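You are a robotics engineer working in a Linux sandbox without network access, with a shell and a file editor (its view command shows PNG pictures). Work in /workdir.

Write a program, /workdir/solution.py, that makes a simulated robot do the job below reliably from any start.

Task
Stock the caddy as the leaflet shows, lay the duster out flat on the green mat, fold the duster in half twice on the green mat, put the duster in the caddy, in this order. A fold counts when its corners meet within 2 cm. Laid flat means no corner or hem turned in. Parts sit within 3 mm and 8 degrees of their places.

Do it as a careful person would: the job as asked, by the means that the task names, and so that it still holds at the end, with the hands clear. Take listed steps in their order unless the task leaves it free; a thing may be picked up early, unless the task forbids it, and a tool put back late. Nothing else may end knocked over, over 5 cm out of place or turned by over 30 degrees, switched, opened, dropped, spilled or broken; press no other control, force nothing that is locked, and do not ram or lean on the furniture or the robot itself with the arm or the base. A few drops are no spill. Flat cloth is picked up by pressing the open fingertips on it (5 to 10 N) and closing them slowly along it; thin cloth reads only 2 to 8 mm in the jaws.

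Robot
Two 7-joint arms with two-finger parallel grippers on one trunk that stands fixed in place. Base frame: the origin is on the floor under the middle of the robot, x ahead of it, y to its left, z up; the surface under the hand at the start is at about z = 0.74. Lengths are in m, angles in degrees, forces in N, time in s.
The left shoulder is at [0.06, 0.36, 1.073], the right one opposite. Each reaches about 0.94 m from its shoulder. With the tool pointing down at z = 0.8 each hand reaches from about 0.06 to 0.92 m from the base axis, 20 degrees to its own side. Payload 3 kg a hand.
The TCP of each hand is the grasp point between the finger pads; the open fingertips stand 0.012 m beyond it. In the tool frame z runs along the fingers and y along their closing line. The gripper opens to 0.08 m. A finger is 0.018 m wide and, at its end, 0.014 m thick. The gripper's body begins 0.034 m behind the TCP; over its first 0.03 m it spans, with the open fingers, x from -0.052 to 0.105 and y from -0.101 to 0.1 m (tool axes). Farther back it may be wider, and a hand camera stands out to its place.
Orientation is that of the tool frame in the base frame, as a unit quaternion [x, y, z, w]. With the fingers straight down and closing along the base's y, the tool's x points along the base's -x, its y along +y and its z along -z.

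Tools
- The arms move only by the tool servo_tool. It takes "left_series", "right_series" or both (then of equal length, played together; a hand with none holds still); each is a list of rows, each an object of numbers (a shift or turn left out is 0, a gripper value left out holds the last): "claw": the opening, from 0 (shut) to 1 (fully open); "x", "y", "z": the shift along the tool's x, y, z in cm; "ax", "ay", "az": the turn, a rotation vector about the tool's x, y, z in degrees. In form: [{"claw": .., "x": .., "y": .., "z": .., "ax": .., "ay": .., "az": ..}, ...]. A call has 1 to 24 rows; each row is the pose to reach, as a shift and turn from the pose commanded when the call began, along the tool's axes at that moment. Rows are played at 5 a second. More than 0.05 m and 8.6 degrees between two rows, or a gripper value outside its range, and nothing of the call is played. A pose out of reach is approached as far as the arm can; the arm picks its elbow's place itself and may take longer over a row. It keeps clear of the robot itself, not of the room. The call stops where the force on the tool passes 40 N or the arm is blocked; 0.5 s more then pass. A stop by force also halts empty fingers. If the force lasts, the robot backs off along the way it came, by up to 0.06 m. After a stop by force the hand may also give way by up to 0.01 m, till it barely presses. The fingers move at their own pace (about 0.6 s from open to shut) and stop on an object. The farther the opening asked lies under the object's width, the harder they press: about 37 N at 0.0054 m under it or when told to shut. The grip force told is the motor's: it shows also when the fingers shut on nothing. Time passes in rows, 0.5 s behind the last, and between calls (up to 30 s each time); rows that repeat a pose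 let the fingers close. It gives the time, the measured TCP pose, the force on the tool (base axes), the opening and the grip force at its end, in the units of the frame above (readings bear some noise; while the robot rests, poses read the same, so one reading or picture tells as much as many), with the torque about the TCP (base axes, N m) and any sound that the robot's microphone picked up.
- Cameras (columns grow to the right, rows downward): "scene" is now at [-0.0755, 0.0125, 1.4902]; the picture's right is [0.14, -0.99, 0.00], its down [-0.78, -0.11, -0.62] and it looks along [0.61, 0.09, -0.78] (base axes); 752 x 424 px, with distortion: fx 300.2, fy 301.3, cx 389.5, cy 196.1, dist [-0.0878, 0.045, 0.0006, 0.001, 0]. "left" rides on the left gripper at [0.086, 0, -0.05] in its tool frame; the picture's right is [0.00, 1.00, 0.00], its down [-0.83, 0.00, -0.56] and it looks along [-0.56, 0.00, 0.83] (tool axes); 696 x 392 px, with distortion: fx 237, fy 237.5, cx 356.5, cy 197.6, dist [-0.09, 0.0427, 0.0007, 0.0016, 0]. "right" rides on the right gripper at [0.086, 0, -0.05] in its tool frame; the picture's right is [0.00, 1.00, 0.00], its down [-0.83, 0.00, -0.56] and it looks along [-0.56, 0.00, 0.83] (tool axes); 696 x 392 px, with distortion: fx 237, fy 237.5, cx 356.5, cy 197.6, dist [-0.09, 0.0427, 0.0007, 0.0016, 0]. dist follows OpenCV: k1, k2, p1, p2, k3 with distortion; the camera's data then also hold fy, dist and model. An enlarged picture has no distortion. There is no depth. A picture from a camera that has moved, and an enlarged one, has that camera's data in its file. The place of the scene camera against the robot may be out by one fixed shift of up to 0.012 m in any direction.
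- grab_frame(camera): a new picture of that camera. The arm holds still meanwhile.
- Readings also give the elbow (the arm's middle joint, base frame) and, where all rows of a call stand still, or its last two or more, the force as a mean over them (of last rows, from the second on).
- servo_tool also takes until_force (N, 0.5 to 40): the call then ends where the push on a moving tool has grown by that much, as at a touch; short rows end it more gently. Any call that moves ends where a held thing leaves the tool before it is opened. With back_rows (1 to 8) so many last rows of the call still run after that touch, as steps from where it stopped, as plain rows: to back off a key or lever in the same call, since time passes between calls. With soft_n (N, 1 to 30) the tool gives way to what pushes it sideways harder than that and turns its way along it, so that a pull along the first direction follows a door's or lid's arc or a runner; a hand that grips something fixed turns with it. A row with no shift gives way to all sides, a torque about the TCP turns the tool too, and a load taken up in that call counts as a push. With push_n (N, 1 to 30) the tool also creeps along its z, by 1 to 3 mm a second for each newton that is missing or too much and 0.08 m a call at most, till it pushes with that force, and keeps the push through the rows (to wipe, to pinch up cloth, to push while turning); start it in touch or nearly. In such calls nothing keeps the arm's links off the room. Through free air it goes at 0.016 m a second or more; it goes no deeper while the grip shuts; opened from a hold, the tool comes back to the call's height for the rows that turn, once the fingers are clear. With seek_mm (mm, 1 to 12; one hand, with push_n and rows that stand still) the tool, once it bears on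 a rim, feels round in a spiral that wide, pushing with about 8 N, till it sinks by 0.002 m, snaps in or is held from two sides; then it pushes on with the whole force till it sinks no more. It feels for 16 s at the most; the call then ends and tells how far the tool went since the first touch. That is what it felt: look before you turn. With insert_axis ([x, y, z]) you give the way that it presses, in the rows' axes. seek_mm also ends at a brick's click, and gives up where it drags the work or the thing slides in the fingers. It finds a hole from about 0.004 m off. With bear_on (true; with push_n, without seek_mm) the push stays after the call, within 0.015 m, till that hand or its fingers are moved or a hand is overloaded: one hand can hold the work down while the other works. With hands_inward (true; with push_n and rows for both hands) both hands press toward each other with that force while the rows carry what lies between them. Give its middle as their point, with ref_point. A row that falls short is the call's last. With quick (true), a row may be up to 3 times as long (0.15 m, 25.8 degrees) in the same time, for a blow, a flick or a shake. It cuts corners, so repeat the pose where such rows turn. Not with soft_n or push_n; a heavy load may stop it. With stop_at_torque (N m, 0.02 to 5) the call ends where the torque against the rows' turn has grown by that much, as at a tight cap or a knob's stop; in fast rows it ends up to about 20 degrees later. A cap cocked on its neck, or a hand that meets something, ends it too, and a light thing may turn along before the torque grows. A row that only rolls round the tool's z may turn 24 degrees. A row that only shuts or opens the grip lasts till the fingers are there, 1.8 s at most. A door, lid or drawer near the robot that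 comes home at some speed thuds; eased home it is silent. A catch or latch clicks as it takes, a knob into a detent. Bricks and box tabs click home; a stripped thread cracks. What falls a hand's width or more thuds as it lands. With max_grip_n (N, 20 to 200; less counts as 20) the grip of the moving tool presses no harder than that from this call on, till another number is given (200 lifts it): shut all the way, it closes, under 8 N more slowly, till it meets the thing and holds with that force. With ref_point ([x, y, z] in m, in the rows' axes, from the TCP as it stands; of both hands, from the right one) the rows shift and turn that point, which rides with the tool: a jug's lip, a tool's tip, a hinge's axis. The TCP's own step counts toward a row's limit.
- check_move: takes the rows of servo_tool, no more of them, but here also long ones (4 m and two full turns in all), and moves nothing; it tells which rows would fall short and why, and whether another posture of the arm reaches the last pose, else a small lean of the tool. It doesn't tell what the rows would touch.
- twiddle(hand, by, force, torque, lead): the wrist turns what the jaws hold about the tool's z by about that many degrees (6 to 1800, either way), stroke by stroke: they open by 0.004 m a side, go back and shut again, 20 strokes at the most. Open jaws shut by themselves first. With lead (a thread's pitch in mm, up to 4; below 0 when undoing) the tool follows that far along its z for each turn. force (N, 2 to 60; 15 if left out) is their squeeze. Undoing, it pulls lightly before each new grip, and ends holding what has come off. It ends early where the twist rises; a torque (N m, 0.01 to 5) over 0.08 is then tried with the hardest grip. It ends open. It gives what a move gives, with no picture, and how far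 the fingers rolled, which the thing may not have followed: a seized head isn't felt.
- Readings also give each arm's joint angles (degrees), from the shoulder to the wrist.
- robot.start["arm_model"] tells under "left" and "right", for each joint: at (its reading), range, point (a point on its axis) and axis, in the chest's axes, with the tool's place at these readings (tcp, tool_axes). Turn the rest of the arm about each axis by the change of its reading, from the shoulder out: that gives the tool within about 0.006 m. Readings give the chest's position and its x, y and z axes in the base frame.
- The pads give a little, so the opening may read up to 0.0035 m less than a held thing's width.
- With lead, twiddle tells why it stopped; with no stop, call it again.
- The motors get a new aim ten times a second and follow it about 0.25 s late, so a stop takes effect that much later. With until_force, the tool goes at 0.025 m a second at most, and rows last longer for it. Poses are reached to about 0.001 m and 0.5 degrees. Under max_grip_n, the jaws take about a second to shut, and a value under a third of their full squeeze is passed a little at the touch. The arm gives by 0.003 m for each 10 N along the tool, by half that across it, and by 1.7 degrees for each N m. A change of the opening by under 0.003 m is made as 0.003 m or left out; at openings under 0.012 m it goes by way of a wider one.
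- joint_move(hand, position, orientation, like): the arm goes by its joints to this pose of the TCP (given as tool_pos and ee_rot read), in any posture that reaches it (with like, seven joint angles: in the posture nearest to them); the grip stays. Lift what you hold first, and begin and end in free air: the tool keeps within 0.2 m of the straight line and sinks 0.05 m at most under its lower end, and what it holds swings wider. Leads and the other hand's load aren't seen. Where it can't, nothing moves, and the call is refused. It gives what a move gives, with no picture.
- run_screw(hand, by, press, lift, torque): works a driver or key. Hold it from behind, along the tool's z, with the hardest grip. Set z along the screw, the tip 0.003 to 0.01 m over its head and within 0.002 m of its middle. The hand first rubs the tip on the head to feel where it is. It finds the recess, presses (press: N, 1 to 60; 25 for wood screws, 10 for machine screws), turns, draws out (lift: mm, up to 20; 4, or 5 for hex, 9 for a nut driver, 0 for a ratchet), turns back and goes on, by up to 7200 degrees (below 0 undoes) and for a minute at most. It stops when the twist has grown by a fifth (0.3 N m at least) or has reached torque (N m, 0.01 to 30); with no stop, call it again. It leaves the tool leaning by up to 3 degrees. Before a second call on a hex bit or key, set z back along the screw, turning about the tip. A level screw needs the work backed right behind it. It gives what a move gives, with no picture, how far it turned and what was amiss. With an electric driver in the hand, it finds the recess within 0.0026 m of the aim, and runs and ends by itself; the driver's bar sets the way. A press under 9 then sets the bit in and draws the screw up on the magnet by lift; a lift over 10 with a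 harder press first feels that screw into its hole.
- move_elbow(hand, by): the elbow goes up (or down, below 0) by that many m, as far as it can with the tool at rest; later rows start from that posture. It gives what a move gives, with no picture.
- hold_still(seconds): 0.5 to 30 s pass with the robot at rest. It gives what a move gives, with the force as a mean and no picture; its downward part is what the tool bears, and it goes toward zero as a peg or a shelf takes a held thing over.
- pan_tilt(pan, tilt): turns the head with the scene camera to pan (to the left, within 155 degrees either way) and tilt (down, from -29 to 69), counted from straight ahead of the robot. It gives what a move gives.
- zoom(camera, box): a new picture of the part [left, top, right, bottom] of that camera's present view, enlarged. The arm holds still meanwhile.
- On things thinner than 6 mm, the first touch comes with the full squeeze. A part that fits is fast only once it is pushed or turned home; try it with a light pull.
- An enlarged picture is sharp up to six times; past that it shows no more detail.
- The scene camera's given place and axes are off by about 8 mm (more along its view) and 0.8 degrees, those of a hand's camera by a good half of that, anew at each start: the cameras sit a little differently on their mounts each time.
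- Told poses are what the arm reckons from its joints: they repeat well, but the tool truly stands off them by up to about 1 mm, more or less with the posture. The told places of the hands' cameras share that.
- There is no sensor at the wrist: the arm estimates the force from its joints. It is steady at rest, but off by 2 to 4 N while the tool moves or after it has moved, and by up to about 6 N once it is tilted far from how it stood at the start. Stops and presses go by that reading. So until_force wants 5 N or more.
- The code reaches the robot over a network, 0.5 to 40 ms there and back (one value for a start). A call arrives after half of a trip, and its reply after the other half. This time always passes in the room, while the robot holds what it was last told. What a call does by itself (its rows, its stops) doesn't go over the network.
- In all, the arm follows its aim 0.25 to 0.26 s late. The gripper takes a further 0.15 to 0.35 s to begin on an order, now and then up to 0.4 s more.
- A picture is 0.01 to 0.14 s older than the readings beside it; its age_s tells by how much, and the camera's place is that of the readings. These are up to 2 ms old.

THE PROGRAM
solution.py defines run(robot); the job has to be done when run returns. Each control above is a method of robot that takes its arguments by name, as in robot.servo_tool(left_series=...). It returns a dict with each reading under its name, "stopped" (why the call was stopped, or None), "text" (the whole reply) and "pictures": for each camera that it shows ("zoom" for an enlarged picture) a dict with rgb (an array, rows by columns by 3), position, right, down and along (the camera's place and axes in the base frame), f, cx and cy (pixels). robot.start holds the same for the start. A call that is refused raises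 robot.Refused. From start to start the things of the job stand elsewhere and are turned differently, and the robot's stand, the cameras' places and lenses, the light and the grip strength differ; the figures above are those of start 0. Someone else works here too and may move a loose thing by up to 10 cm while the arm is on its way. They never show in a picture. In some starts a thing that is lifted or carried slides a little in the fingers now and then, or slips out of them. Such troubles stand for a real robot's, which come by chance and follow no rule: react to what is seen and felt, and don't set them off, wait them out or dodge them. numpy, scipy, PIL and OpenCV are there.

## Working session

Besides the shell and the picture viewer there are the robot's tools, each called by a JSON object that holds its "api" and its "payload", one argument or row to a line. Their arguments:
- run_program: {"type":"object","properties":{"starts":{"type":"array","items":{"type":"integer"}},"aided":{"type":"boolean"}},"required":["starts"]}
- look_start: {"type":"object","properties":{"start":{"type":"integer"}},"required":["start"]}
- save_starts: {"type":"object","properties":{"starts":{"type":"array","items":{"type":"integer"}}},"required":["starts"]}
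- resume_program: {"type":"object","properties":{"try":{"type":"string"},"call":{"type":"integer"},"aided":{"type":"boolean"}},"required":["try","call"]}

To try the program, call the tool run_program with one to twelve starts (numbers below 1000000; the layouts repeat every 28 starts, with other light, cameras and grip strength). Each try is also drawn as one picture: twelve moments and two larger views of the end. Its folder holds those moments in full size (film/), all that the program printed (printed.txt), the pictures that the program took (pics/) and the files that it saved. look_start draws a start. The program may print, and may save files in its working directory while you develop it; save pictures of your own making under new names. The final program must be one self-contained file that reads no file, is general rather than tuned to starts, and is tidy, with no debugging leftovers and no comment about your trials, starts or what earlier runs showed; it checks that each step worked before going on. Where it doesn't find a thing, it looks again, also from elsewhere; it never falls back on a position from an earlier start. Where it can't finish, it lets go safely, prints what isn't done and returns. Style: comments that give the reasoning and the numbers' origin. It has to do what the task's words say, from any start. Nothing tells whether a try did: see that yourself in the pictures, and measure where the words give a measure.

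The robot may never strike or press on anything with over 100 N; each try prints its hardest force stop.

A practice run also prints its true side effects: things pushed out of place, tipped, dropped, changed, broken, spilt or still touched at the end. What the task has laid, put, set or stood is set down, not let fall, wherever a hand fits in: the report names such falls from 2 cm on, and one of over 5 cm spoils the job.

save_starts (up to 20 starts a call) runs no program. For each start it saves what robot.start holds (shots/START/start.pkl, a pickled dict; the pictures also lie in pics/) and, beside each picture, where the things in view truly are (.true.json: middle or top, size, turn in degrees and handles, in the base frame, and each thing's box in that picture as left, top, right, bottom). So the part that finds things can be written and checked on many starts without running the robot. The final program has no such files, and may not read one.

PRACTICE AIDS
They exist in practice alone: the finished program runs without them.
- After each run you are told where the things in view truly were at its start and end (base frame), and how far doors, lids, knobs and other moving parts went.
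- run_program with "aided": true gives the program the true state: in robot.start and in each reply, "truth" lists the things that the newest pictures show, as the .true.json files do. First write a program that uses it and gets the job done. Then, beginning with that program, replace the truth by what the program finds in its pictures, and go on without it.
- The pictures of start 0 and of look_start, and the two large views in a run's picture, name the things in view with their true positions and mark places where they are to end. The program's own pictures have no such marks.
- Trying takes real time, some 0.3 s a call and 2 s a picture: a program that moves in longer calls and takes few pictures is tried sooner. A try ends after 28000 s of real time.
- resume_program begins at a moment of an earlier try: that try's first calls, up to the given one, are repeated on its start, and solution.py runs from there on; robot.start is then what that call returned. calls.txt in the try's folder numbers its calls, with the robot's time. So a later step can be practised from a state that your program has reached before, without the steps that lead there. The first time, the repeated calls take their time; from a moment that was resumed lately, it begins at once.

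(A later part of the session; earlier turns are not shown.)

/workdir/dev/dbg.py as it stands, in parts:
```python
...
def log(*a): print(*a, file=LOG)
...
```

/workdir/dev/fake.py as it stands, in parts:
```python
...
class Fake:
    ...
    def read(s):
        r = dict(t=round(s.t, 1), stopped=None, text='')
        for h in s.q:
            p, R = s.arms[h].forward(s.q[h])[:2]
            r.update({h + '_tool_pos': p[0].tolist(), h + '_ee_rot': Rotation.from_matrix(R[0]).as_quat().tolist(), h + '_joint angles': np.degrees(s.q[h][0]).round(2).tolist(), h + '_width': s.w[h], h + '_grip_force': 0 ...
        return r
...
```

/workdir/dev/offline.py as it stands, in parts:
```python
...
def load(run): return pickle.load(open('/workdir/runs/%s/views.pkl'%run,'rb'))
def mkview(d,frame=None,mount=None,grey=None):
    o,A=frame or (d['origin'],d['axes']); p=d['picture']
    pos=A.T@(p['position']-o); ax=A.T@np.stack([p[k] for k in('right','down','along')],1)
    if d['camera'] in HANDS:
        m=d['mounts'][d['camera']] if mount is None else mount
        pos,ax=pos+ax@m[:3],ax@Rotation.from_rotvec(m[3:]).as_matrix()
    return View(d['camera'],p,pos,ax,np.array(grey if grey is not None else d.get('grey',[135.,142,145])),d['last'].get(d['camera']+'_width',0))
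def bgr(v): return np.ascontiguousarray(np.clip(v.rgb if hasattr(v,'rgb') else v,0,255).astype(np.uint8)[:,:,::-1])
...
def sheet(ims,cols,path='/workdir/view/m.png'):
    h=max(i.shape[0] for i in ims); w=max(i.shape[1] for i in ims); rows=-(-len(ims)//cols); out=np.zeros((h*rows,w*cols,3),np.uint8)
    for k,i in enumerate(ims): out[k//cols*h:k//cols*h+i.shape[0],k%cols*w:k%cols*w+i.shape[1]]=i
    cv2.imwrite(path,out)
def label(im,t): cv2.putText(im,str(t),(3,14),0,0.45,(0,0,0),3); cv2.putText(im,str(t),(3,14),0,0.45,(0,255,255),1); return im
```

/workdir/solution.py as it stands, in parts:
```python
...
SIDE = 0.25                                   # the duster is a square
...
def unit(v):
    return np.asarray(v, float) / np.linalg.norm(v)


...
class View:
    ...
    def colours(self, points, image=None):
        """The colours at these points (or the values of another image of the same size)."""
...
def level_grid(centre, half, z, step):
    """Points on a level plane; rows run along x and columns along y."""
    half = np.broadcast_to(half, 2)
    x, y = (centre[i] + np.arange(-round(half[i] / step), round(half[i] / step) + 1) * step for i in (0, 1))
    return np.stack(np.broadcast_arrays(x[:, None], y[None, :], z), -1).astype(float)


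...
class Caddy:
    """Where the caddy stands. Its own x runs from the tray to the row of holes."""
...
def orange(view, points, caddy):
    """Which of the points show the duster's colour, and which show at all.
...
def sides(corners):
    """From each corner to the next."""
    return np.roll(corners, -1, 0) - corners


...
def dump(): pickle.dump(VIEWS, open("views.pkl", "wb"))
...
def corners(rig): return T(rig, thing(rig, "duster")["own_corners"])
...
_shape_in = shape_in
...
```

View /workdir/view/m.png

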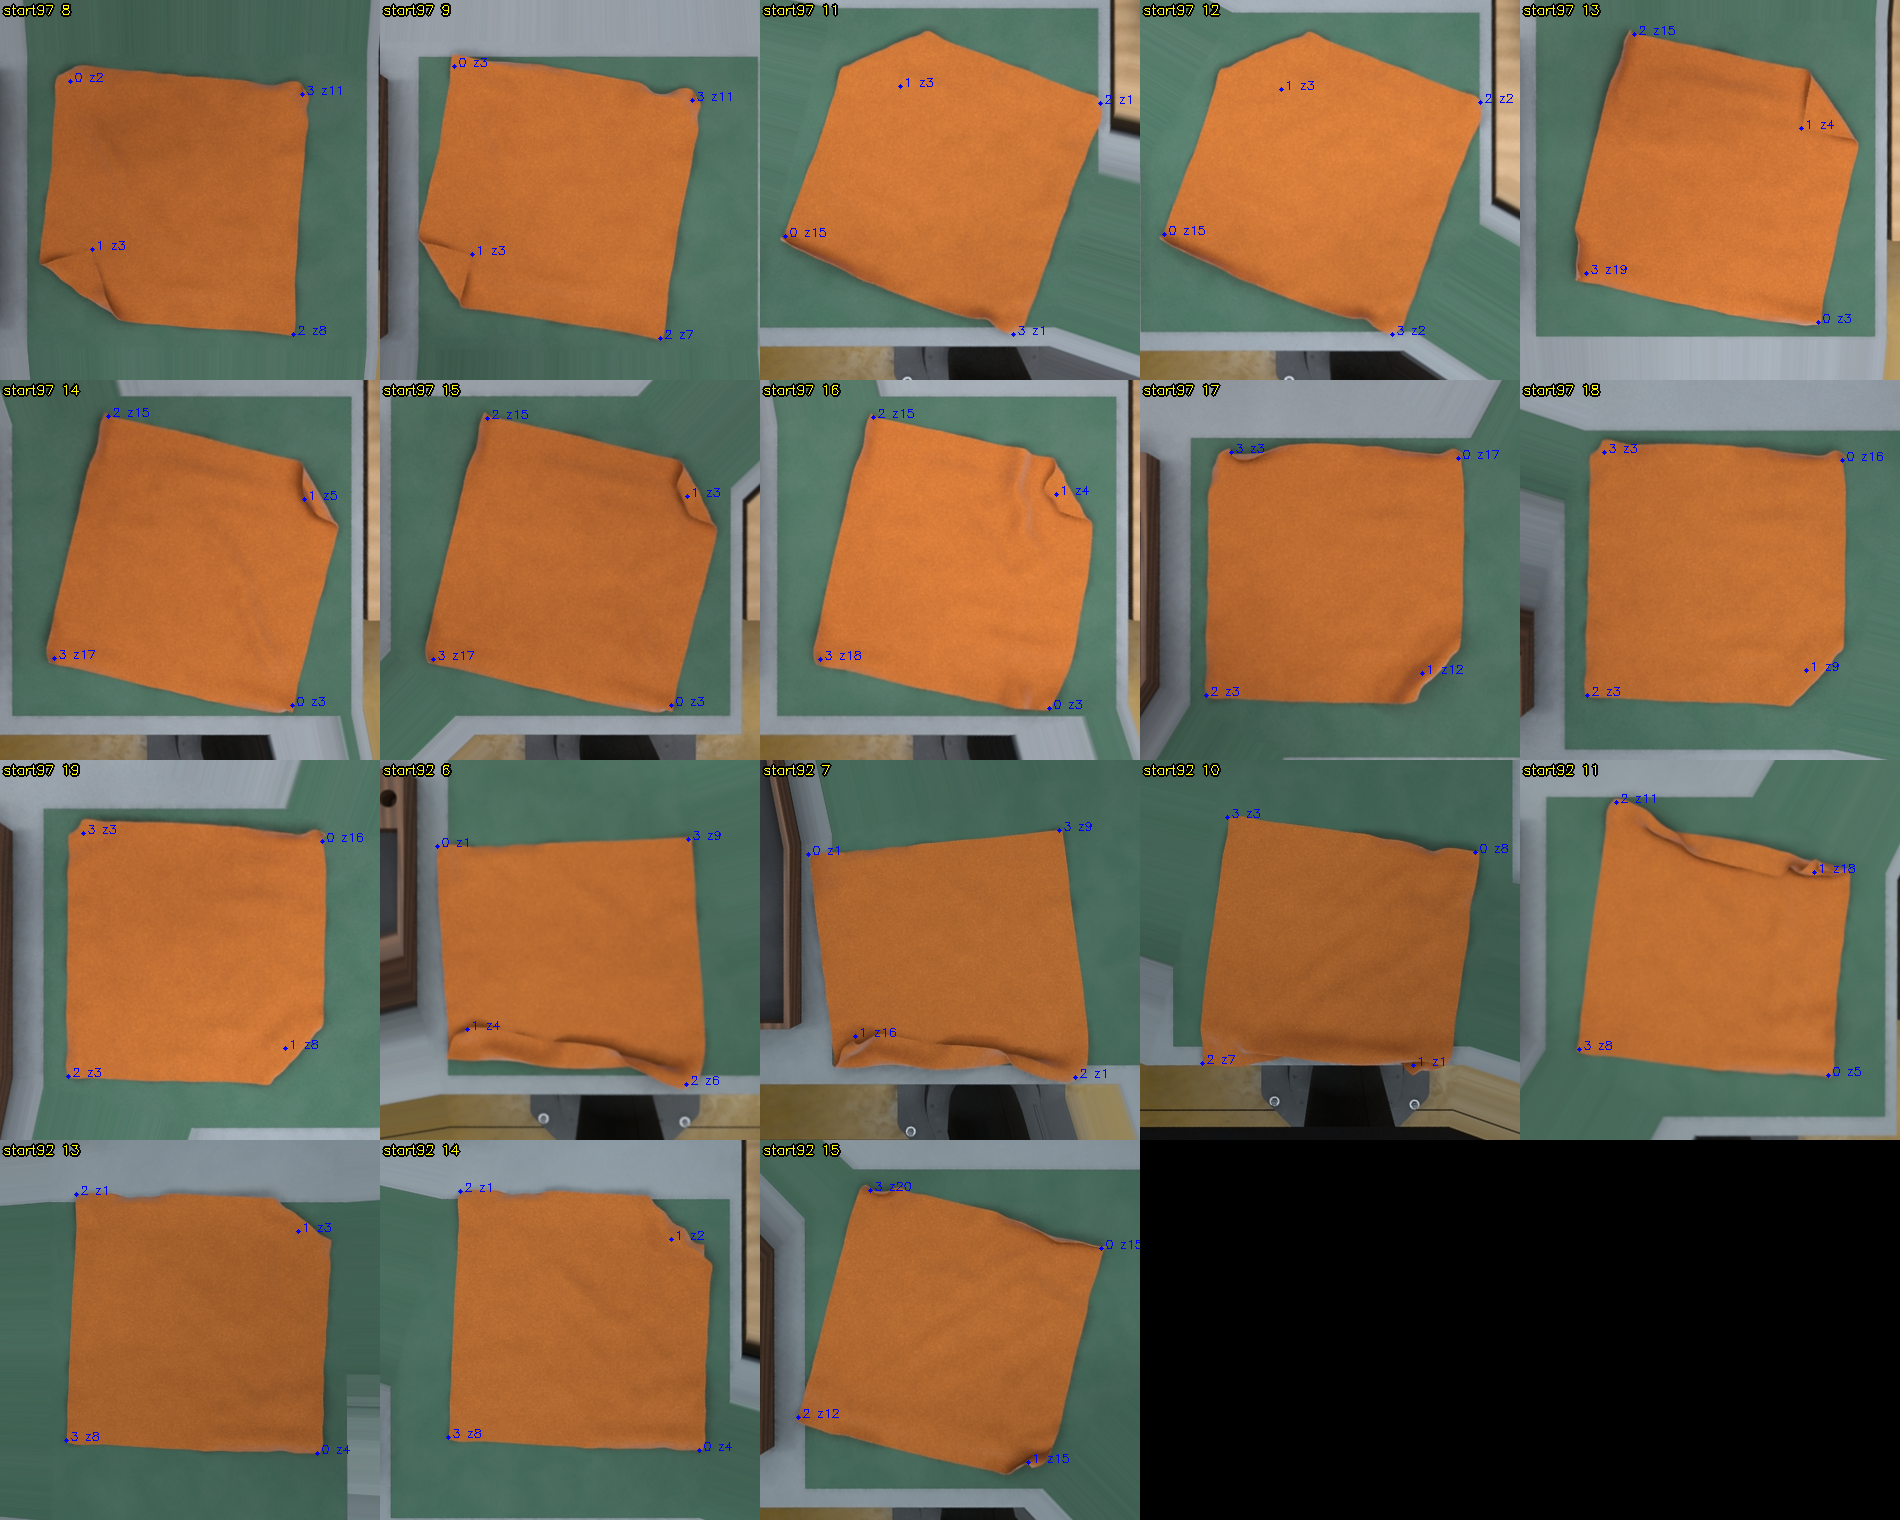

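```bash
cd /workdir; for r in 078 079 080 081 082 084 085 086; do python3 dev/seq.py $r 2>/dev/null | cut -c1-330; done
```

```text
078_start14 49 F 25 24 -- 42
079_start0 33 Kx 33 Kx 34 Kx 35 K* 45 T* 61 S 86 sm 90 sm 93 H 102 FLAT 515
079_start1 32 K 39 T 42 Tx 44 T 44 pe 44 S 34 Sx 32 S 42 K 44 K 44 K* 45 K 32 K 32 K 22 K 24 -- 708
079_start2 29 K 58 T* 57 S 86 sm 100 sm 100 H 102 sm 102 H 100 sm 101 S 103 sm 103 sm 103 dr 103 FLAT 673
079_start3 33 K 38 K* 54 T* 41 pe 39 S 39 S 91 sm 100 sm 102 H 103 sm 103 dr 104 FLAT 624
079_start5 34 K 53 T* 53 pe 46 S 90 sm 84 H 101 sm 101 FLAT 426
079_start7 34 K 45 K 52 T 58 S 85 sm 93 sm 99 sm 100 sm 101 H 102 sm 102 FLAT 537
079_start9 34 K 58 T* 49 pe 48 S 86 sm 85 H 88 sm 102 sm 102 H 102 FLAT 536
079_start11 35 K 52 T 56 Sx 55 S 90 sm 93 sm 93 H 104 FLAT 446
079_start14 38 K 43 T 55 Sx 56 S 88 sm 102 sm 102 H 100 sm 103 H 91 sm 103 FLAT 530
079_start15 30 K 47 Kx 47 K* 35 T 47 pe 46 S 81 H 101 sm 101 dr 101 FLAT 378
079_start20 34 K 53 T 50 pe 45 S 47 S 49 K 61 T 61 S 90 sm 93 sm 104 sm 103 H 104 sm 104 sm 104 FLAT 756
079_start23 30 K* 54 T 50 pe 48 S 93 sm 92 H 100 sm 103 FLAT 383
080_start6 32 Kx 37 K 39 T 44 pe 42 Sx 42 T 48 pe 44 S 79 H 96 sm 98 sm 99 -- 572
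080_start8 29 K 33 T* 44 pe 37 S 90 sm 87 H 101 sm 101 sm 101 FLAT 385
080_start10 35 K 41 T 52 pe 45 S 80 H 95 sm 92 Hx 92 S 102 sm 102 FLAT 507
080_start12 29 K* 56 T 50 pe 45 S 80 H 85 sm 88 H 76 S 100 sm 101 dr 102 FLAT 579
080_start13 28 K 40 T 64 Sx 63 S 82 H 99 sm 101 H 80 S 100 sm 102 sm 102 -- 626
080_start14 38 K 61 T 53 pe 46 S 48 S 102 dr 102 FLAT 292
080_start16 31 K 58 T 48 pe 48 S 82 H 101 sm 102 dr 103 FLAT 346
080_start17 28 K 48 T 52 pe 45 S 49 Sx 49 S 50 K 47 T 52 pe 44 S 78 H 98 sm 101 sm 101 dr 100 -- 704
080_start18 28 K 44 Tx 41 K 47 Tx 48 T 47 pe 39 S 89 sm 89 H 96 sm 97 -- 645
080_start21 34 K 49 Tx 50 T* 41 pe 41 S 89 sm 83 H 101 sm 102 FLAT 502
080_start22 28 K* 29 K 44 Tx 44 T 48 pe 40 Sx 40 pe 39 Sx 37 S 88 sm 97 sm 98 -- 597
080_start25 31 K 60 T 52 pe 45 S 41 T 67 S 98 sm 99 sm 100 H 99 sm 101 sm 101 FLAT 586
081_start28 33 Kx 33 Kx 34 K 47 Tx 46 T 48 pe 49 S* 92 sm 91 H 99 sm 99 H 100 sm 100 ir 102 FLAT 723
081_start31 33 K 52 T 50 pe 49 S 83 H 74 Sx 72 S 101 dr 102 ir 103 FLAT 478
081_start34 33 K 35 T* 58 S* 56 S* 80 Hx 77 H 89 sm 102 sm 102 dr 103 ir 104 S* 96 sm 97 -- 734
081_start36 29 K* 44 T 48 pe 44 S* 94 sm 87 H 101 ir 102 FLAT 424
081_start38 35 K 52 T 56 Sx 56 S 103 sm 104 ir 105 FLAT 305
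081_start40 29 K 44 Tx 43 T* 44 T 59 S 101 sm 102 ir 103 FLAT 409
081_start42 38 K 53 T 53 pe 45 S 48 Sx 49 T 49 pe 43 Sx 39 S 37 K* 53 T 64 S 91 sm 100 sm 100 -- 802
081_start44 31 K 52 T* 52 pe 46 S 35 S 32 K 53 T 59 S 99 sm 99 sm 99 -- 614
081_start49 34 K* 78 H 100 sm 100 sm 100 H 102 sm 104 ir 105 FLAT 350
082_start56 33 Kx 33 Kx 34 Kx 35 K* 44 Tx 44 K 43 T* 44 pe 39 S 41 Sx 41 T 48 pe 40 S 78 H 96 sm 101 sm 101 102 ir 104 103 FLAT 933
082_start57 32 K* 39 T* 53 pe 46 Sx 43 S 74 S 101 sm 102 102 H 102 sm 103 ir 104 FLAT 520
082_start58 30 K 41 T 46 pe 46 S 74 S 86 sm 85 H 79 H 97 sm 102 102 S 83 H 98 sm 100 sm 100 -- 921
082_start63 34 K* 43 T 58 S 83 H 83 H 78 S* 82 H 91 sm 93 Hx 92 Sx 89 H 94 sm 94 -- 837
082_start70 38 K 72 T 62 S 101 sm 101 ir 102 FLAT 228
082_start71 30 K 38 T 48 pe 43 S 93 sm 94 H 98 sm 101 sm 101 102 102 ir 102 102 FLAT 498
082_start76 34 K 55 T 50 pe 48 S 103 ir 104 FLAT 294
082_start79 30 K* 36 K* 47 K 53 Tx 51 T 58 S 100 sm 101 102 H 101 sm 102 102 H 102 sm 103 104 S 96 sm 96 S 78 H 79 -- 899
084_start31 33 K 53 Tx 49 Tx 48 K 67 K 84 sm 94 sm 93 H 102 sm 104 sm 104 105 ir 106 FLAT 677
084_start36 29 K* 39 T 52 pe 46 S* 77 H 101 sm 101 ir 104 104 FLAT 394
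084_start38 35 K 54 T 58 S 104 103 ir 104 FLAT 251
084_start40 29 K 57 T 56 S 92 sm 92 H 103 sm 103 103 ir 104 FLAT 440
084_start49 34 K 67 Tx 67 T* 37 pe 37 S* 30 S 32 K 51 T 44 pe 39 S 74 S 75 K 42 Tx 42 -- 642
084_start53 31 K 46 T 54 S 103 sm 103 sm 103 ir 103 103 104 FLAT 349
084_start57 32 K 48 T* 59 S 63 S 96 sm 90 H 100 sm 102 ir 103 FLAT 489
084_start70 37 K 53 T* 36 pe 31 Sx 31 S 25 S 38 K 50 T* 48 pe 44 S 92 sm 97 sm 97 -- 679
084_start71 30 K 47 T 52 pe 46 S 38 S* 89 sm 87 H 103 sm 104 104 ir 104 104 FLAT 541
084_start76 34 K 58 Tx 58 T 62 S 95 sm 93 H 103 ir 104 FLAT 426
085_start28 33 Kx 33 Kx 34 K 48 T* 51 pe 47 S 76 H 96 sm 101 sm 102 102 H 102 sm 102 ir 103 FLAT 622
085_start31 33 K 50 T 50 pe 48 S 98 sm 99 H 101 ir 103 FLAT 435
085_start34 32 K 36 T 50 pe 45 S 75 H 100 sm 102 ir 104 103 FLAT 415
085_start37 34 K* 45 T 55 S 87 sm 90 sm 90 H 104 ir 105 FLAT 405
085_start38 35 K 43 T 54 S 53 pe 44 S 51 S 64 K 60 T 61 S 101 sm 102 ir 104 103 FLAT 642
085_start39 35 K 59 T* 49 pe 41 S 44 S 100 sm 100 101 H 101 sm 102 ir 104 FLAT 524
085_start42 38 K 66 T 52 pe 44 S 101 sm 101 102 ir 103 102 103 FLAT 355
085_start44 31 K 57 T 53 pe 46 S 50 S* 98 sm 99 sm 98 H 99 sm 102 ir 104 FLAT 622
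085_start47 31 K 55 T 49 pe 46 S 98 sm 101 sm 101 ir 102 FLAT 387
085_start52 36 K* 65 T* 52 pe 45 Sx 42 S* 42 Sx 40 S 44 K 73 T 59 S 60 S* 58 K 50 T 51 pe 44 S 50 T* 47 pe 43 S* 49 K 49 T* 49 pe 41 -- 1143
085_start54 34 Kx 34 K 43 T 48 pe 46 S 102 sm 102 ir 103 FLAT 307
085_start55 31 K 49 T 47 pe 46 S 93 sm 103 sm 103 104 105 ir 105 FLAT 383
086_start73 28 K 49 T 60 S 101 sm 101 ir 104 103 FLAT 298
086_start74 28 K 45 Tx 46 T 58 S 102 ir 103 FLAT 332
086_start79 30 K 49 T 53 pe 42 S 48 T 47 pe 48 S* 80 H 82 H 103 sm 104 sm 103 104 ir 105 105 105 FLAT 675
086_start85 32 K 45 Tx 44 T* 46 pe 45 S 89 sm 91 sm 89 H 93 sm 97 sm 98 H 98 sm 100 sm 101 ir 102 FLAT 918
086_start86 30 K 48 T 43 pe 43 S 91 sm 91 H 95 sm 98 sm 98 H 98 sm 94 S 85 sm 74 S 97 sm 98 sm 98 H 97 sm 99 sm 100 H 100 sm 101 sm 101 101 ir 103 103 -- 1600
086_start88 35 K 41 T 56 S* 100 sm 100 102 H 102 sm 103 sm 103 ir 105 105 FLAT 498
086_start89 34 K 58 T 53 pe 46 S 94 sm 100 sm 100 H 103 ir 103 FLAT 451
086_start91 34 K 56 T 46 pe 46 S 76 H 102 sm 102 103 H 102 sm 103 ir 104 FLAT 450
086_start92 30 K 51 T 40 K 57 T 52 pe 44 Sx 44 S 75 H 102 sm 103 ir 104 FLAT 508
086_start96 29 K 44 T* 49 pe 51 Sx 52 S* 40 Tx 40 S* 27 K 35 T 40 pe 32 T* 34 K 40 T 40 pe 36 S 95 sm 99 sm 100 101 H 101 sm 102 ir 104 104 H 100 sm 100 ir 102 FLAT 1202
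086_start97 28 K 40 T 34 K 58 T* 63 S 101 sm 102 102 H 101 sm 102 sm 102 103 ir 103 FLAT 551
086_start99 30 Kx 32 K 41 T 54 Sx 53 pe 45 S* 99 sm 99 sm 98 H 103 103 ir 105 104 FLAT 523
```

```bash
cd /workdir; cat dev/offline.py; cat src/20_camera.py; cat dev/k0.py | cut -c1-250
```

```text
import sys,pickle,os; sys.path[:0]=['/workdir','/workdir/dev']
os.chdir('/tmp'); import solution as S; os.chdir('/workdir')
import numpy as np, cv2
from solution import *
def truth_frame(n):
    import json,glob
    for f in glob.glob('/workdir/shots/%d/pics/*.true.json'%(n%28)):
        for t in json.load(open(f))['things']:
            if t['name']=='green mat': return np.array(t['top'])-[0,0,0.002], spin(t['yaw']-90)
def load(run): return pickle.load(open('/workdir/runs/%s/views.pkl'%run,'rb'))
def mkview(d,frame=None,mount=None,grey=None):
    o,A=frame or (d['origin'],d['axes']); p=d['picture']
    pos=A.T@(p['position']-o); ax=A.T@np.stack([p[k] for k in('right','down','along')],1)
    if d['camera'] in HANDS:
        m=d['mounts'][d['camera']] if mount is None else mount
        pos,ax=pos+ax@m[:3],ax@Rotation.from_rotvec(m[3:]).as_matrix()
    return View(d['camera'],p,pos,ax,np.array(grey if grey is not None else d.get('grey',[135.,142,145])),d['last'].get(d['camera']+'_width',0))
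def bgr(v): return np.ascontiguousarray(np.clip(v.rgb if hasattr(v,'rgb') else v,0,255).astype(np.uint8)[:,:,::-1])
def dots(im,v,P,col=(0,0,255),r=1,k=1):
    for u in v.pixels(np.reshape(P,(-1,3)))[0]:
        if abs(u).max()<5000: cv2.circle(im,(int((u[0]+.5)*k*16-8),int((u[1]+.5)*k*16-8)),r*16,col,-1,cv2.LINE_AA,4)
def sheet(ims,cols,path='/workdir/view/m.png'):
    h=max(i.shape[0] for i in ims); w=max(i.shape[1] for i in ims); rows=-(-len(ims)//cols); out=np.zeros((h*rows,w*cols,3),np.uint8)
    for k,i in enumerate(ims): out[k//cols*h:k//cols*h+i.shape[0],k%cols*w:k%cols*w+i.shape[1]]=i
    cv2.imwrite(path,out)
def label(im,t): cv2.putText(im,str(t),(3,14),0,0.45,(0,0,0),3); cv2.putText(im,str(t),(3,14),0,0.45,(0,255,255),1); return im

# ----------------------------------------------------------------------------------- cameras

class View:
    """A picture with its camera's place and axes (right, down, along) and the table's grey in it."""

    def __init__(self, camera, picture, position, axes, grey, opening):
        self.camera, self.picture, self.position, self.axes, self.grey = camera, picture, position, axes, grey
        self.rgb = np.asarray(picture["rgb"], np.float32)
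        self.focal = np.array([picture["f"], picture.get("fy", picture["f"])])
        self.middle = np.array([picture["cx"], picture["cy"]])
        self.dist = picture.get("dist", [0.0] * 5)
        self.shades = np.log(cv2.GaussianBlur(self.rgb, (0, 0), 0.6) / np.float32(grey) + 0.08)
        self.likenesses = {}
        self.opening = opening

    def pixels(self, points):
        """Where the points show in the picture, and whether they do."""
        local = (np.asarray(points) - self.position) @ self.axes
        depth = np.maximum(local[..., 2], 1e-3)
        x, y = local[..., 0] / depth, local[..., 1] / depth
        k1, k2, p1, p2 = self.dist[:4]
        r2 = x * x + y * y
        k = 1 + k1 * r2 + k2 * r2 * r2
        uv = np.stack([x * k + 2 * p1 * x * y + p2 * (r2 + 2 * x * x),
                       y * k + p1 * (r2 + 2 * y * y) + 2 * p2 * x * y], -1) * self.focal + self.middle
        seen = (local[..., 2] > 0.02) & (uv >= 0).all(-1) & (uv <= np.array(self.rgb.shape[1::-1]) - 1).all(-1)
        if self.camera in HANDS:
            # The fingers, 0.105 from the camera, begin 17 degrees below its axis, and the body at 37.
            seen &= y < np.where(np.abs(x) < self.opening / 2 / 0.105, math.tan(math.radians(36)), math.tan(math.radians(15.5)))
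        return uv, seen

    def colours(self, points, image=None):
        """The colours at these points (or the values of another image of the same size)."""
        image = self.rgb if image is None else image
        uv, seen = self.pixels(points)
        layers = image.reshape(image.shape[:2] + (-1,))
        values = np.stack([ndimage.map_coordinates(layers[..., i], [uv[..., 1], uv[..., 0]], order=1, mode="nearest")
                           for i in range(layers.shape[2])], -1)
        return (values if image.ndim == 3 else values[..., 0]), seen

    def likeness(self, colour):
        """From 0 to 1 for each pixel. Shade changes brightness far more than hue, so hue counts more."""
        if colour not in self.likenesses:
            off = self.shades - np.log(np.float32(colour) + 0.08)
            light = off.mean(-1)
            hue = np.linalg.norm(off - light[..., None], axis=-1)
            coloured = np.ptp(colour) > 0.2 * max(colour)
            self.likenesses[colour] = 1 / (1 + (light / (0.55 if coloured else 0.35)) ** 4 + (hue / (0.22 if coloured else 0.1)) ** 4)
        return self.likenesses[colour]


def level_grid(centre, half, z, step):
    """Points on a level plane; rows run along x and columns along y."""
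    half = np.broadcast_to(half, 2)
    x, y = (centre[i] + np.arange(-round(half[i] / step), round(half[i] / step) + 1) * step for i in (0, 1))
    return np.stack(np.broadcast_arrays(x[:, None], y[None, :], z), -1).astype(float)


def blobs(mask):
    """The connected parts of a mask, largest first."""
    labels, count = ndimage.label(mask)
    order = np.argsort(-np.bincount(labels.ravel(), minlength=count + 1)[1:])
    return (labels == i + 1 for i in order)


def edge_offsets(view, points, normals, reach, signal, contrast, run=0.003):
    """How far along its normal from each point `signal` of the colour falls; NaN where it doesn't.

    The profile is averaged over `run` either way along the edge, against the grain of the picture."""
    steps = np.linspace(-reach, reach, 41)
    along = np.cross(normals, UP)[:, None, None] * np.linspace(-run, run, 5)[None, None, :, None]
    rgb, seen = view.colours(points[:, None, None] + normals[:, None, None] * steps[None, :, None, None] + along)
    profiles = signal(rgb).mean(2)
    offsets = np.full(len(points), np.nan)
    for i, profile in enumerate(profiles):
        inside, outside = np.median(profile[:7]), np.median(profile[-7:])
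        level = profile - (inside + outside) / 2
        falls = np.flatnonzero((level[:-1] > 0) & (level[1:] <= 0))
        if seen[i].all() and inside - outside > contrast and len(falls) == 1:
            j = falls[0]
            offsets[i] = steps[j] + (steps[1] - steps[0]) * level[j] / (level[j] - level[j + 1])
    return offsets


def greenness(rgb):
    """High on the mat, and about nil on all that borders on it: grey table, wood, floor, duster."""
    return np.maximum(0, 2 * rgb[..., 1] - rgb[..., 0] - np.maximum(rgb[..., 0], rgb[..., 2]))


def soften(misses):
    """Residuals whose squares grow ever more slowly beyond 1, so that stray points count little."""
    return np.sign(misses) * np.sqrt(np.log1p(misses ** 2))

# cloth-only development: the caddy is not stocked, but the planner treats it as stocked
SHOTS = []
def tile(im, tag):
    s = min(300 / im.shape[1], 300 / im.shape[0]); im = cv2.resize(im, None, fx=s, fy=s, interpolation=cv2.INTER_AREA)
    cv2.putText(im, tag, (3, 14), 0, .45, (0, 0, 0), 3); cv2.putText(im, tag, (3, 14), 0, .45, (0, 255, 255), 1); SHOTS.append(im)
    cv2.imwrite("t%02d.jpg" % len(SHOTS), im); return im
def marks(im, P, col, r=2, text=None):
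    for k, p in enumerate(P):
        u = (int((0.25 - (p[1] - CEN[1]) ) * 600), int((0.25 - (p[0] - CEN[0])) * 600)); cv2.circle(im, u, r, col, -1 if r < 4 else 1)
        if text: cv2.putText(im, str(k), (u[0] + 4, u[1] - 3), 0, .4, col, 1)
CEN = [0.06, 0.0]
_shape_in = shape_in
LAST = {}
def shape_in(view, *a):
    LAST["view"] = view; return _shape_in(view, *a)
_look = Duster.look
def look(self, expected):
    rig = self.rig; rig.tag = "top"; s = _look(self, expected); rig.tag = ""; VIEWS[-1]["held"] = self.held
    CEN[:] = [0.05, 0.0] if s.middle[1] < 0.2 and s.middle[0] < 0.2 else s.middle
    rgb, seen = LAST["view"].colours(level_grid(CEN, 0.25, 0.004, 1 / 600)); im = np.ascontiguousarray((rgb * seen[..., None]).astype(np.uint8)[::-1, ::-1, ::-1])
    t = thing(rig, "duster"); LAST["K"] = corners(rig) if t else None
    if t: marks(im, corners(rig), (255, 0, 0), 2, True)
    log("%6.1f" % rig.last["t"], "call", rig.n, "LOOK area %.3f" % (s.area / SIDE ** 2), "mid", (s.middle * 1000).round(), "sides", (s.lengths * 1000).round(), "short", (s.shortfalls * 1000).round(), "real %.0f" % (time.time() - T0))
    gaps(rig, "        truth")
    LAST["im"] = tile(im, "%d c%d a%.2f o%s" % (len(SHOTS) + 1, rig.n, s.area / SIDE ** 2, t and t["lies_open"])); return s
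Duster.look = look
_take = Duster.take
def take(self, grips, hands):
    for g, (h, _, _) in zip(grips, hands): marks(LAST["im"], [g.point], (0, 0, 255) if h == "right" else (0, 255, 0), 5)
    cv2.imwrite("t%02d.jpg" % len(SHOTS), LAST["im"])
    r = _take(self, grips, hands); rig = self.rig
    log("%6.1f" % rig.last["t"], "call", rig.n, "take", r, [(h, (g.point * 1000).round().tolist(), "slide" if g.edge else "tip", round(rig.opening(h) * 1000, 1)) for g, (h, _, _) in zip(grips, hands)]); return r
Duster.take = take
_pl = Duster.plan_lay
def pl(self, grips, outcome, span):
    t = time.process_time(); r = _pl(self, grips, outcome, span)
    if r[0] < 1e9 or len(grips) == 2: log("        plan", len(grips), "span %.3f->%.3f" % (length(grips[0].point - grips[-1].point), span), "KITE" if outcome is KITE else "TRI" if outcome is TRIANGLE else "SQUARE", "cost %.1f" % r[0], r[1] and (r[1][
    return r
Duster.plan_lay = pl
_pf = Duster.fold
def pf(self, choices, *a):
    costs = self.rate([[stations(grip, steps) for grip, steps in moves] for moves, _, _ in choices])[0]
    log("        plan fold", [(int(i), choices[i][1][-1].round(1).tolist(), round(float(costs[i]), 1), round(float(choices[i][2]), 1)) for i in np.argsort(costs + [c[2] for c in choices])[:3]]); return _pf(self, choices, *a)
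Duster.fold = pf
_lg = Duster.let_go
def lg(self, strokes, *a):
    log("        let go", "span %.3f" % length(self.rig.pose("left")[0] - self.rig.pose("right")[0]) if len(strokes) == 2 else "", [(h, round(self.rig.opening(h) * 1000, 1), (self.rig.pose(h)[0] * 1000).round().tolist()) for h in strokes]); return _l
Duster.let_go = lg
_pinch = Duster.pinch
def pinch(self, hand, grip, low):
    r = _pinch(self, hand, grip, low); rig = self.rig
    log("        pinch", hand, r, "w %.1f z %.1f" % (1000 * rig.opening(hand), 1000 * rig.pose(hand)[0][2]), "F", rig.force(hand).round(), "open %.0f" % (1000 * grip.opening)); return r
Duster.pinch = pinch
def cloth_setup(robot):
    rig = Rig(robot); find_table(rig)
    hand = min(HANDS, key=lambda h: length(rig.arms[h].shoulder[:2] - [0.05, 0.33])); rig.park(other(hand))
    views = calibrate(rig, hand, True); log("fine", rig.origin, heading(rig.axes[:, 0]), rig.mounts[hand])
    s = Stocking(rig, hand); s.seated = list(PARTS); s.set_caddy(caddy_in(views) or Caddy([0.01, 0.306], 0)); v = look_from(rig, [hand], [0.15, 0.3, 0], 0.42); lf = leaflet_in(views + [v]); log("leaflet", lf and lf.centre); rig.solids["leaflet"] = lf
    rig.solids["unseen"] = block([0.15, 0.47], [0.2, 0.56], 0.1)
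    rig.park(hand); calibrate(rig, other(hand), False); log("second", rig.mounts[other(hand)])
    pickle.dump(dict(origin=rig.origin, axes=rig.axes, mounts=rig.mounts, greys=rig.greys, caddy=(s.caddy.middle, s.caddy.turn), leaflet=vars(rig.solids['leaflet']), hand=hand, start={k: v for k, v in robot.start.items() if k != "pictures"}), open("s
    return rig, s
def cloth_resume(robot, run):
    d = pickle.load(open("/workdir/runs/%s/setup.pkl" % run, "rb")); r = robot.hold_still(seconds=0.5)
    class Wrap:
        def __getattr__(s, n): return getattr(robot, n)
    w = Wrap(); w.start = dict(r, arm_model=d["start"]["arm_model"]); rig = Rig(w); rig.n = 1
    rig.set_frame(d["origin"], d["axes"]); rig.mounts, rig.greys = d["mounts"], d["greys"]; keep_out(rig)
    s = Stocking(rig, d["hand"]); s.seated = list(PARTS); s.set_caddy(Caddy(*d["caddy"])); rig.solids["unseen"] = block([0.15, 0.47], [0.2, 0.56], 0.1)
    rig.solids["leaflet"] = Solid(**d["leaflet"]); pickle.dump(d, open("setup.pkl", "wb"))
    return rig, s

_c3 = Rig.call
def c3(self, name, **k):
    r = _c3(self, name, **k)
    if "meet the other arm" in r.get("text", ""): log("        model gap %.3f" % arms_apart(*(self.arms[h].balls(self.joints(h)) for h in HANDS))[0][0], [((self.pose(h)[0] * 1000).round().tolist(), self.last[h + "_joint angles"]) for h in HANDS])
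    return r
Rig.call = c3
_tips = Shape.tips
def tips(self, held):
    out = _tips(self, held); K = LAST.get("K")
    if K is not None: log("        tips", [((t.point * 1000).round().astype(int).tolist(), round(float(t.chance), 2), "c%d:%d" % (np.argmin(np.linalg.norm(K[:, :2] - t.point, axis=1)), 1000 * np.linalg.norm(K[:, :2] - t.point, axis=1).min())) for t i
    return out
Shape.tips = tips
```

```bash
cd /workdir; cat > dev/flap.py <<'E'
exec(open('/workdir/dev/offline.py').read())
import glob
from solution import _shape_in
out=[]
for path in sorted(glob.glob('/workdir/runs/08[0-7]_start*/views.pkl')):
    run=path.split('/')[-2]
    try: V=[d for d in load(run) if 'held' in d]
    except Exception as e: continue
    for n,d in enumerate(V):
        t=[t for t in (d['truth'] or []) if t['name']=='duster']
        if not t or t[0]['lies_open']<0.88: continue
        K=(np.array(t[0]['own_corners'])-d['origin'])@d['axes']; v=mkview(d)
        s=_shape_in(v,Caddy([0.01,0.306],0),K.mean(0)[:2],[0.2,0.2],0.001)
        if s is None or s.area<0.95*SIDE**2: continue
        for k in np.flatnonzero(s.shortfalls>0.011):
            c=s.corners[k]; o=s.outwards[k]; ax=np.array([unit(s.sides[k]),-unit(s.sides[k-1])])
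            local=level_grid([0.04,0.04],0.05,0,0.0005)[...,:2]
            grid=np.concatenate([c+local@ax,np.full(local.shape[:2]+(1,),0.004)],-1)
            rgb=v.colours(grid)[0]; mask=orange(v,grid,Caddy([0.01,0.306],0))[0]
            j=np.argmin(np.linalg.norm(K[:,:2]-c,axis=1))
            out.append(dict(run=run,n=n,short=s.shortfalls[k],rgb=rgb.astype(np.float32),mask=mask,tip=np.r_[ax@(K[j,:2]-c),K[j,2]],area=s.area/SIDE**2))
pickle.dump(out,open('/workdir/dev/flaps.pkl','wb')); print(len(out))
E
time python3 dev/flap.py
```

```text
169
real	0m54.482s
user	0m37.460s
sys	0m3.737s
```

```bash
cd /workdir; cat > dev/flap2.py <<'E'
exec(open('/workdir/dev/offline.py').read())
out=pickle.load(open('/workdir/dev/flaps.pkl','rb')); ims=[]
def score(o):
    shades=np.moveaxis(np.log(o['rgb']+8),-1,0)
    slope=np.linalg.norm([ndimage.gaussian_gradient_magnitude(s,1.3) for s in shades],axis=0)
    slope-=0.8*ndimage.grey_opening(slope,11)
    cloth=ndimage.binary_erosion(o['mask'],iterations=10,border_value=1)
    local=level_grid([0.04,0.04],0.05,0,0.0005)[...,:2]
    zone=cloth&(local.max(-1)<2*o['short']+0.012)
    return (slope[zone]>4*np.median(slope[cloth])).sum()*0.25/(o['short']*1000), zone
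R=[(score(o),o) for o in out if o['short']>float(sys.argv[1])]
R.sort(key=lambda r:-r[0][0]); print(len(R))
for (sc,zone),o in R:
    im=bgr(o['rgb'])[:160,:160].copy(); u=((o['tip'][:2]+0.01)/0.0005).astype(int); cv2.circle(im,(int(u[1]),int(u[0])),2,(255,0,0),-1)
    label(im,'%.1f s%d z%d'%(sc,o['short']*1000,o['tip'][2]*1000)); cv2.putText(im,o['run'][1:3]+'/'+o['run'][9:]+' %d'%o['n'],(60,155),0,0.4,(0,0,0)); ims.append(im)
sheet(ims[:120],12)
E
python3 dev/flap2.py 0.013
```

```text
117
```

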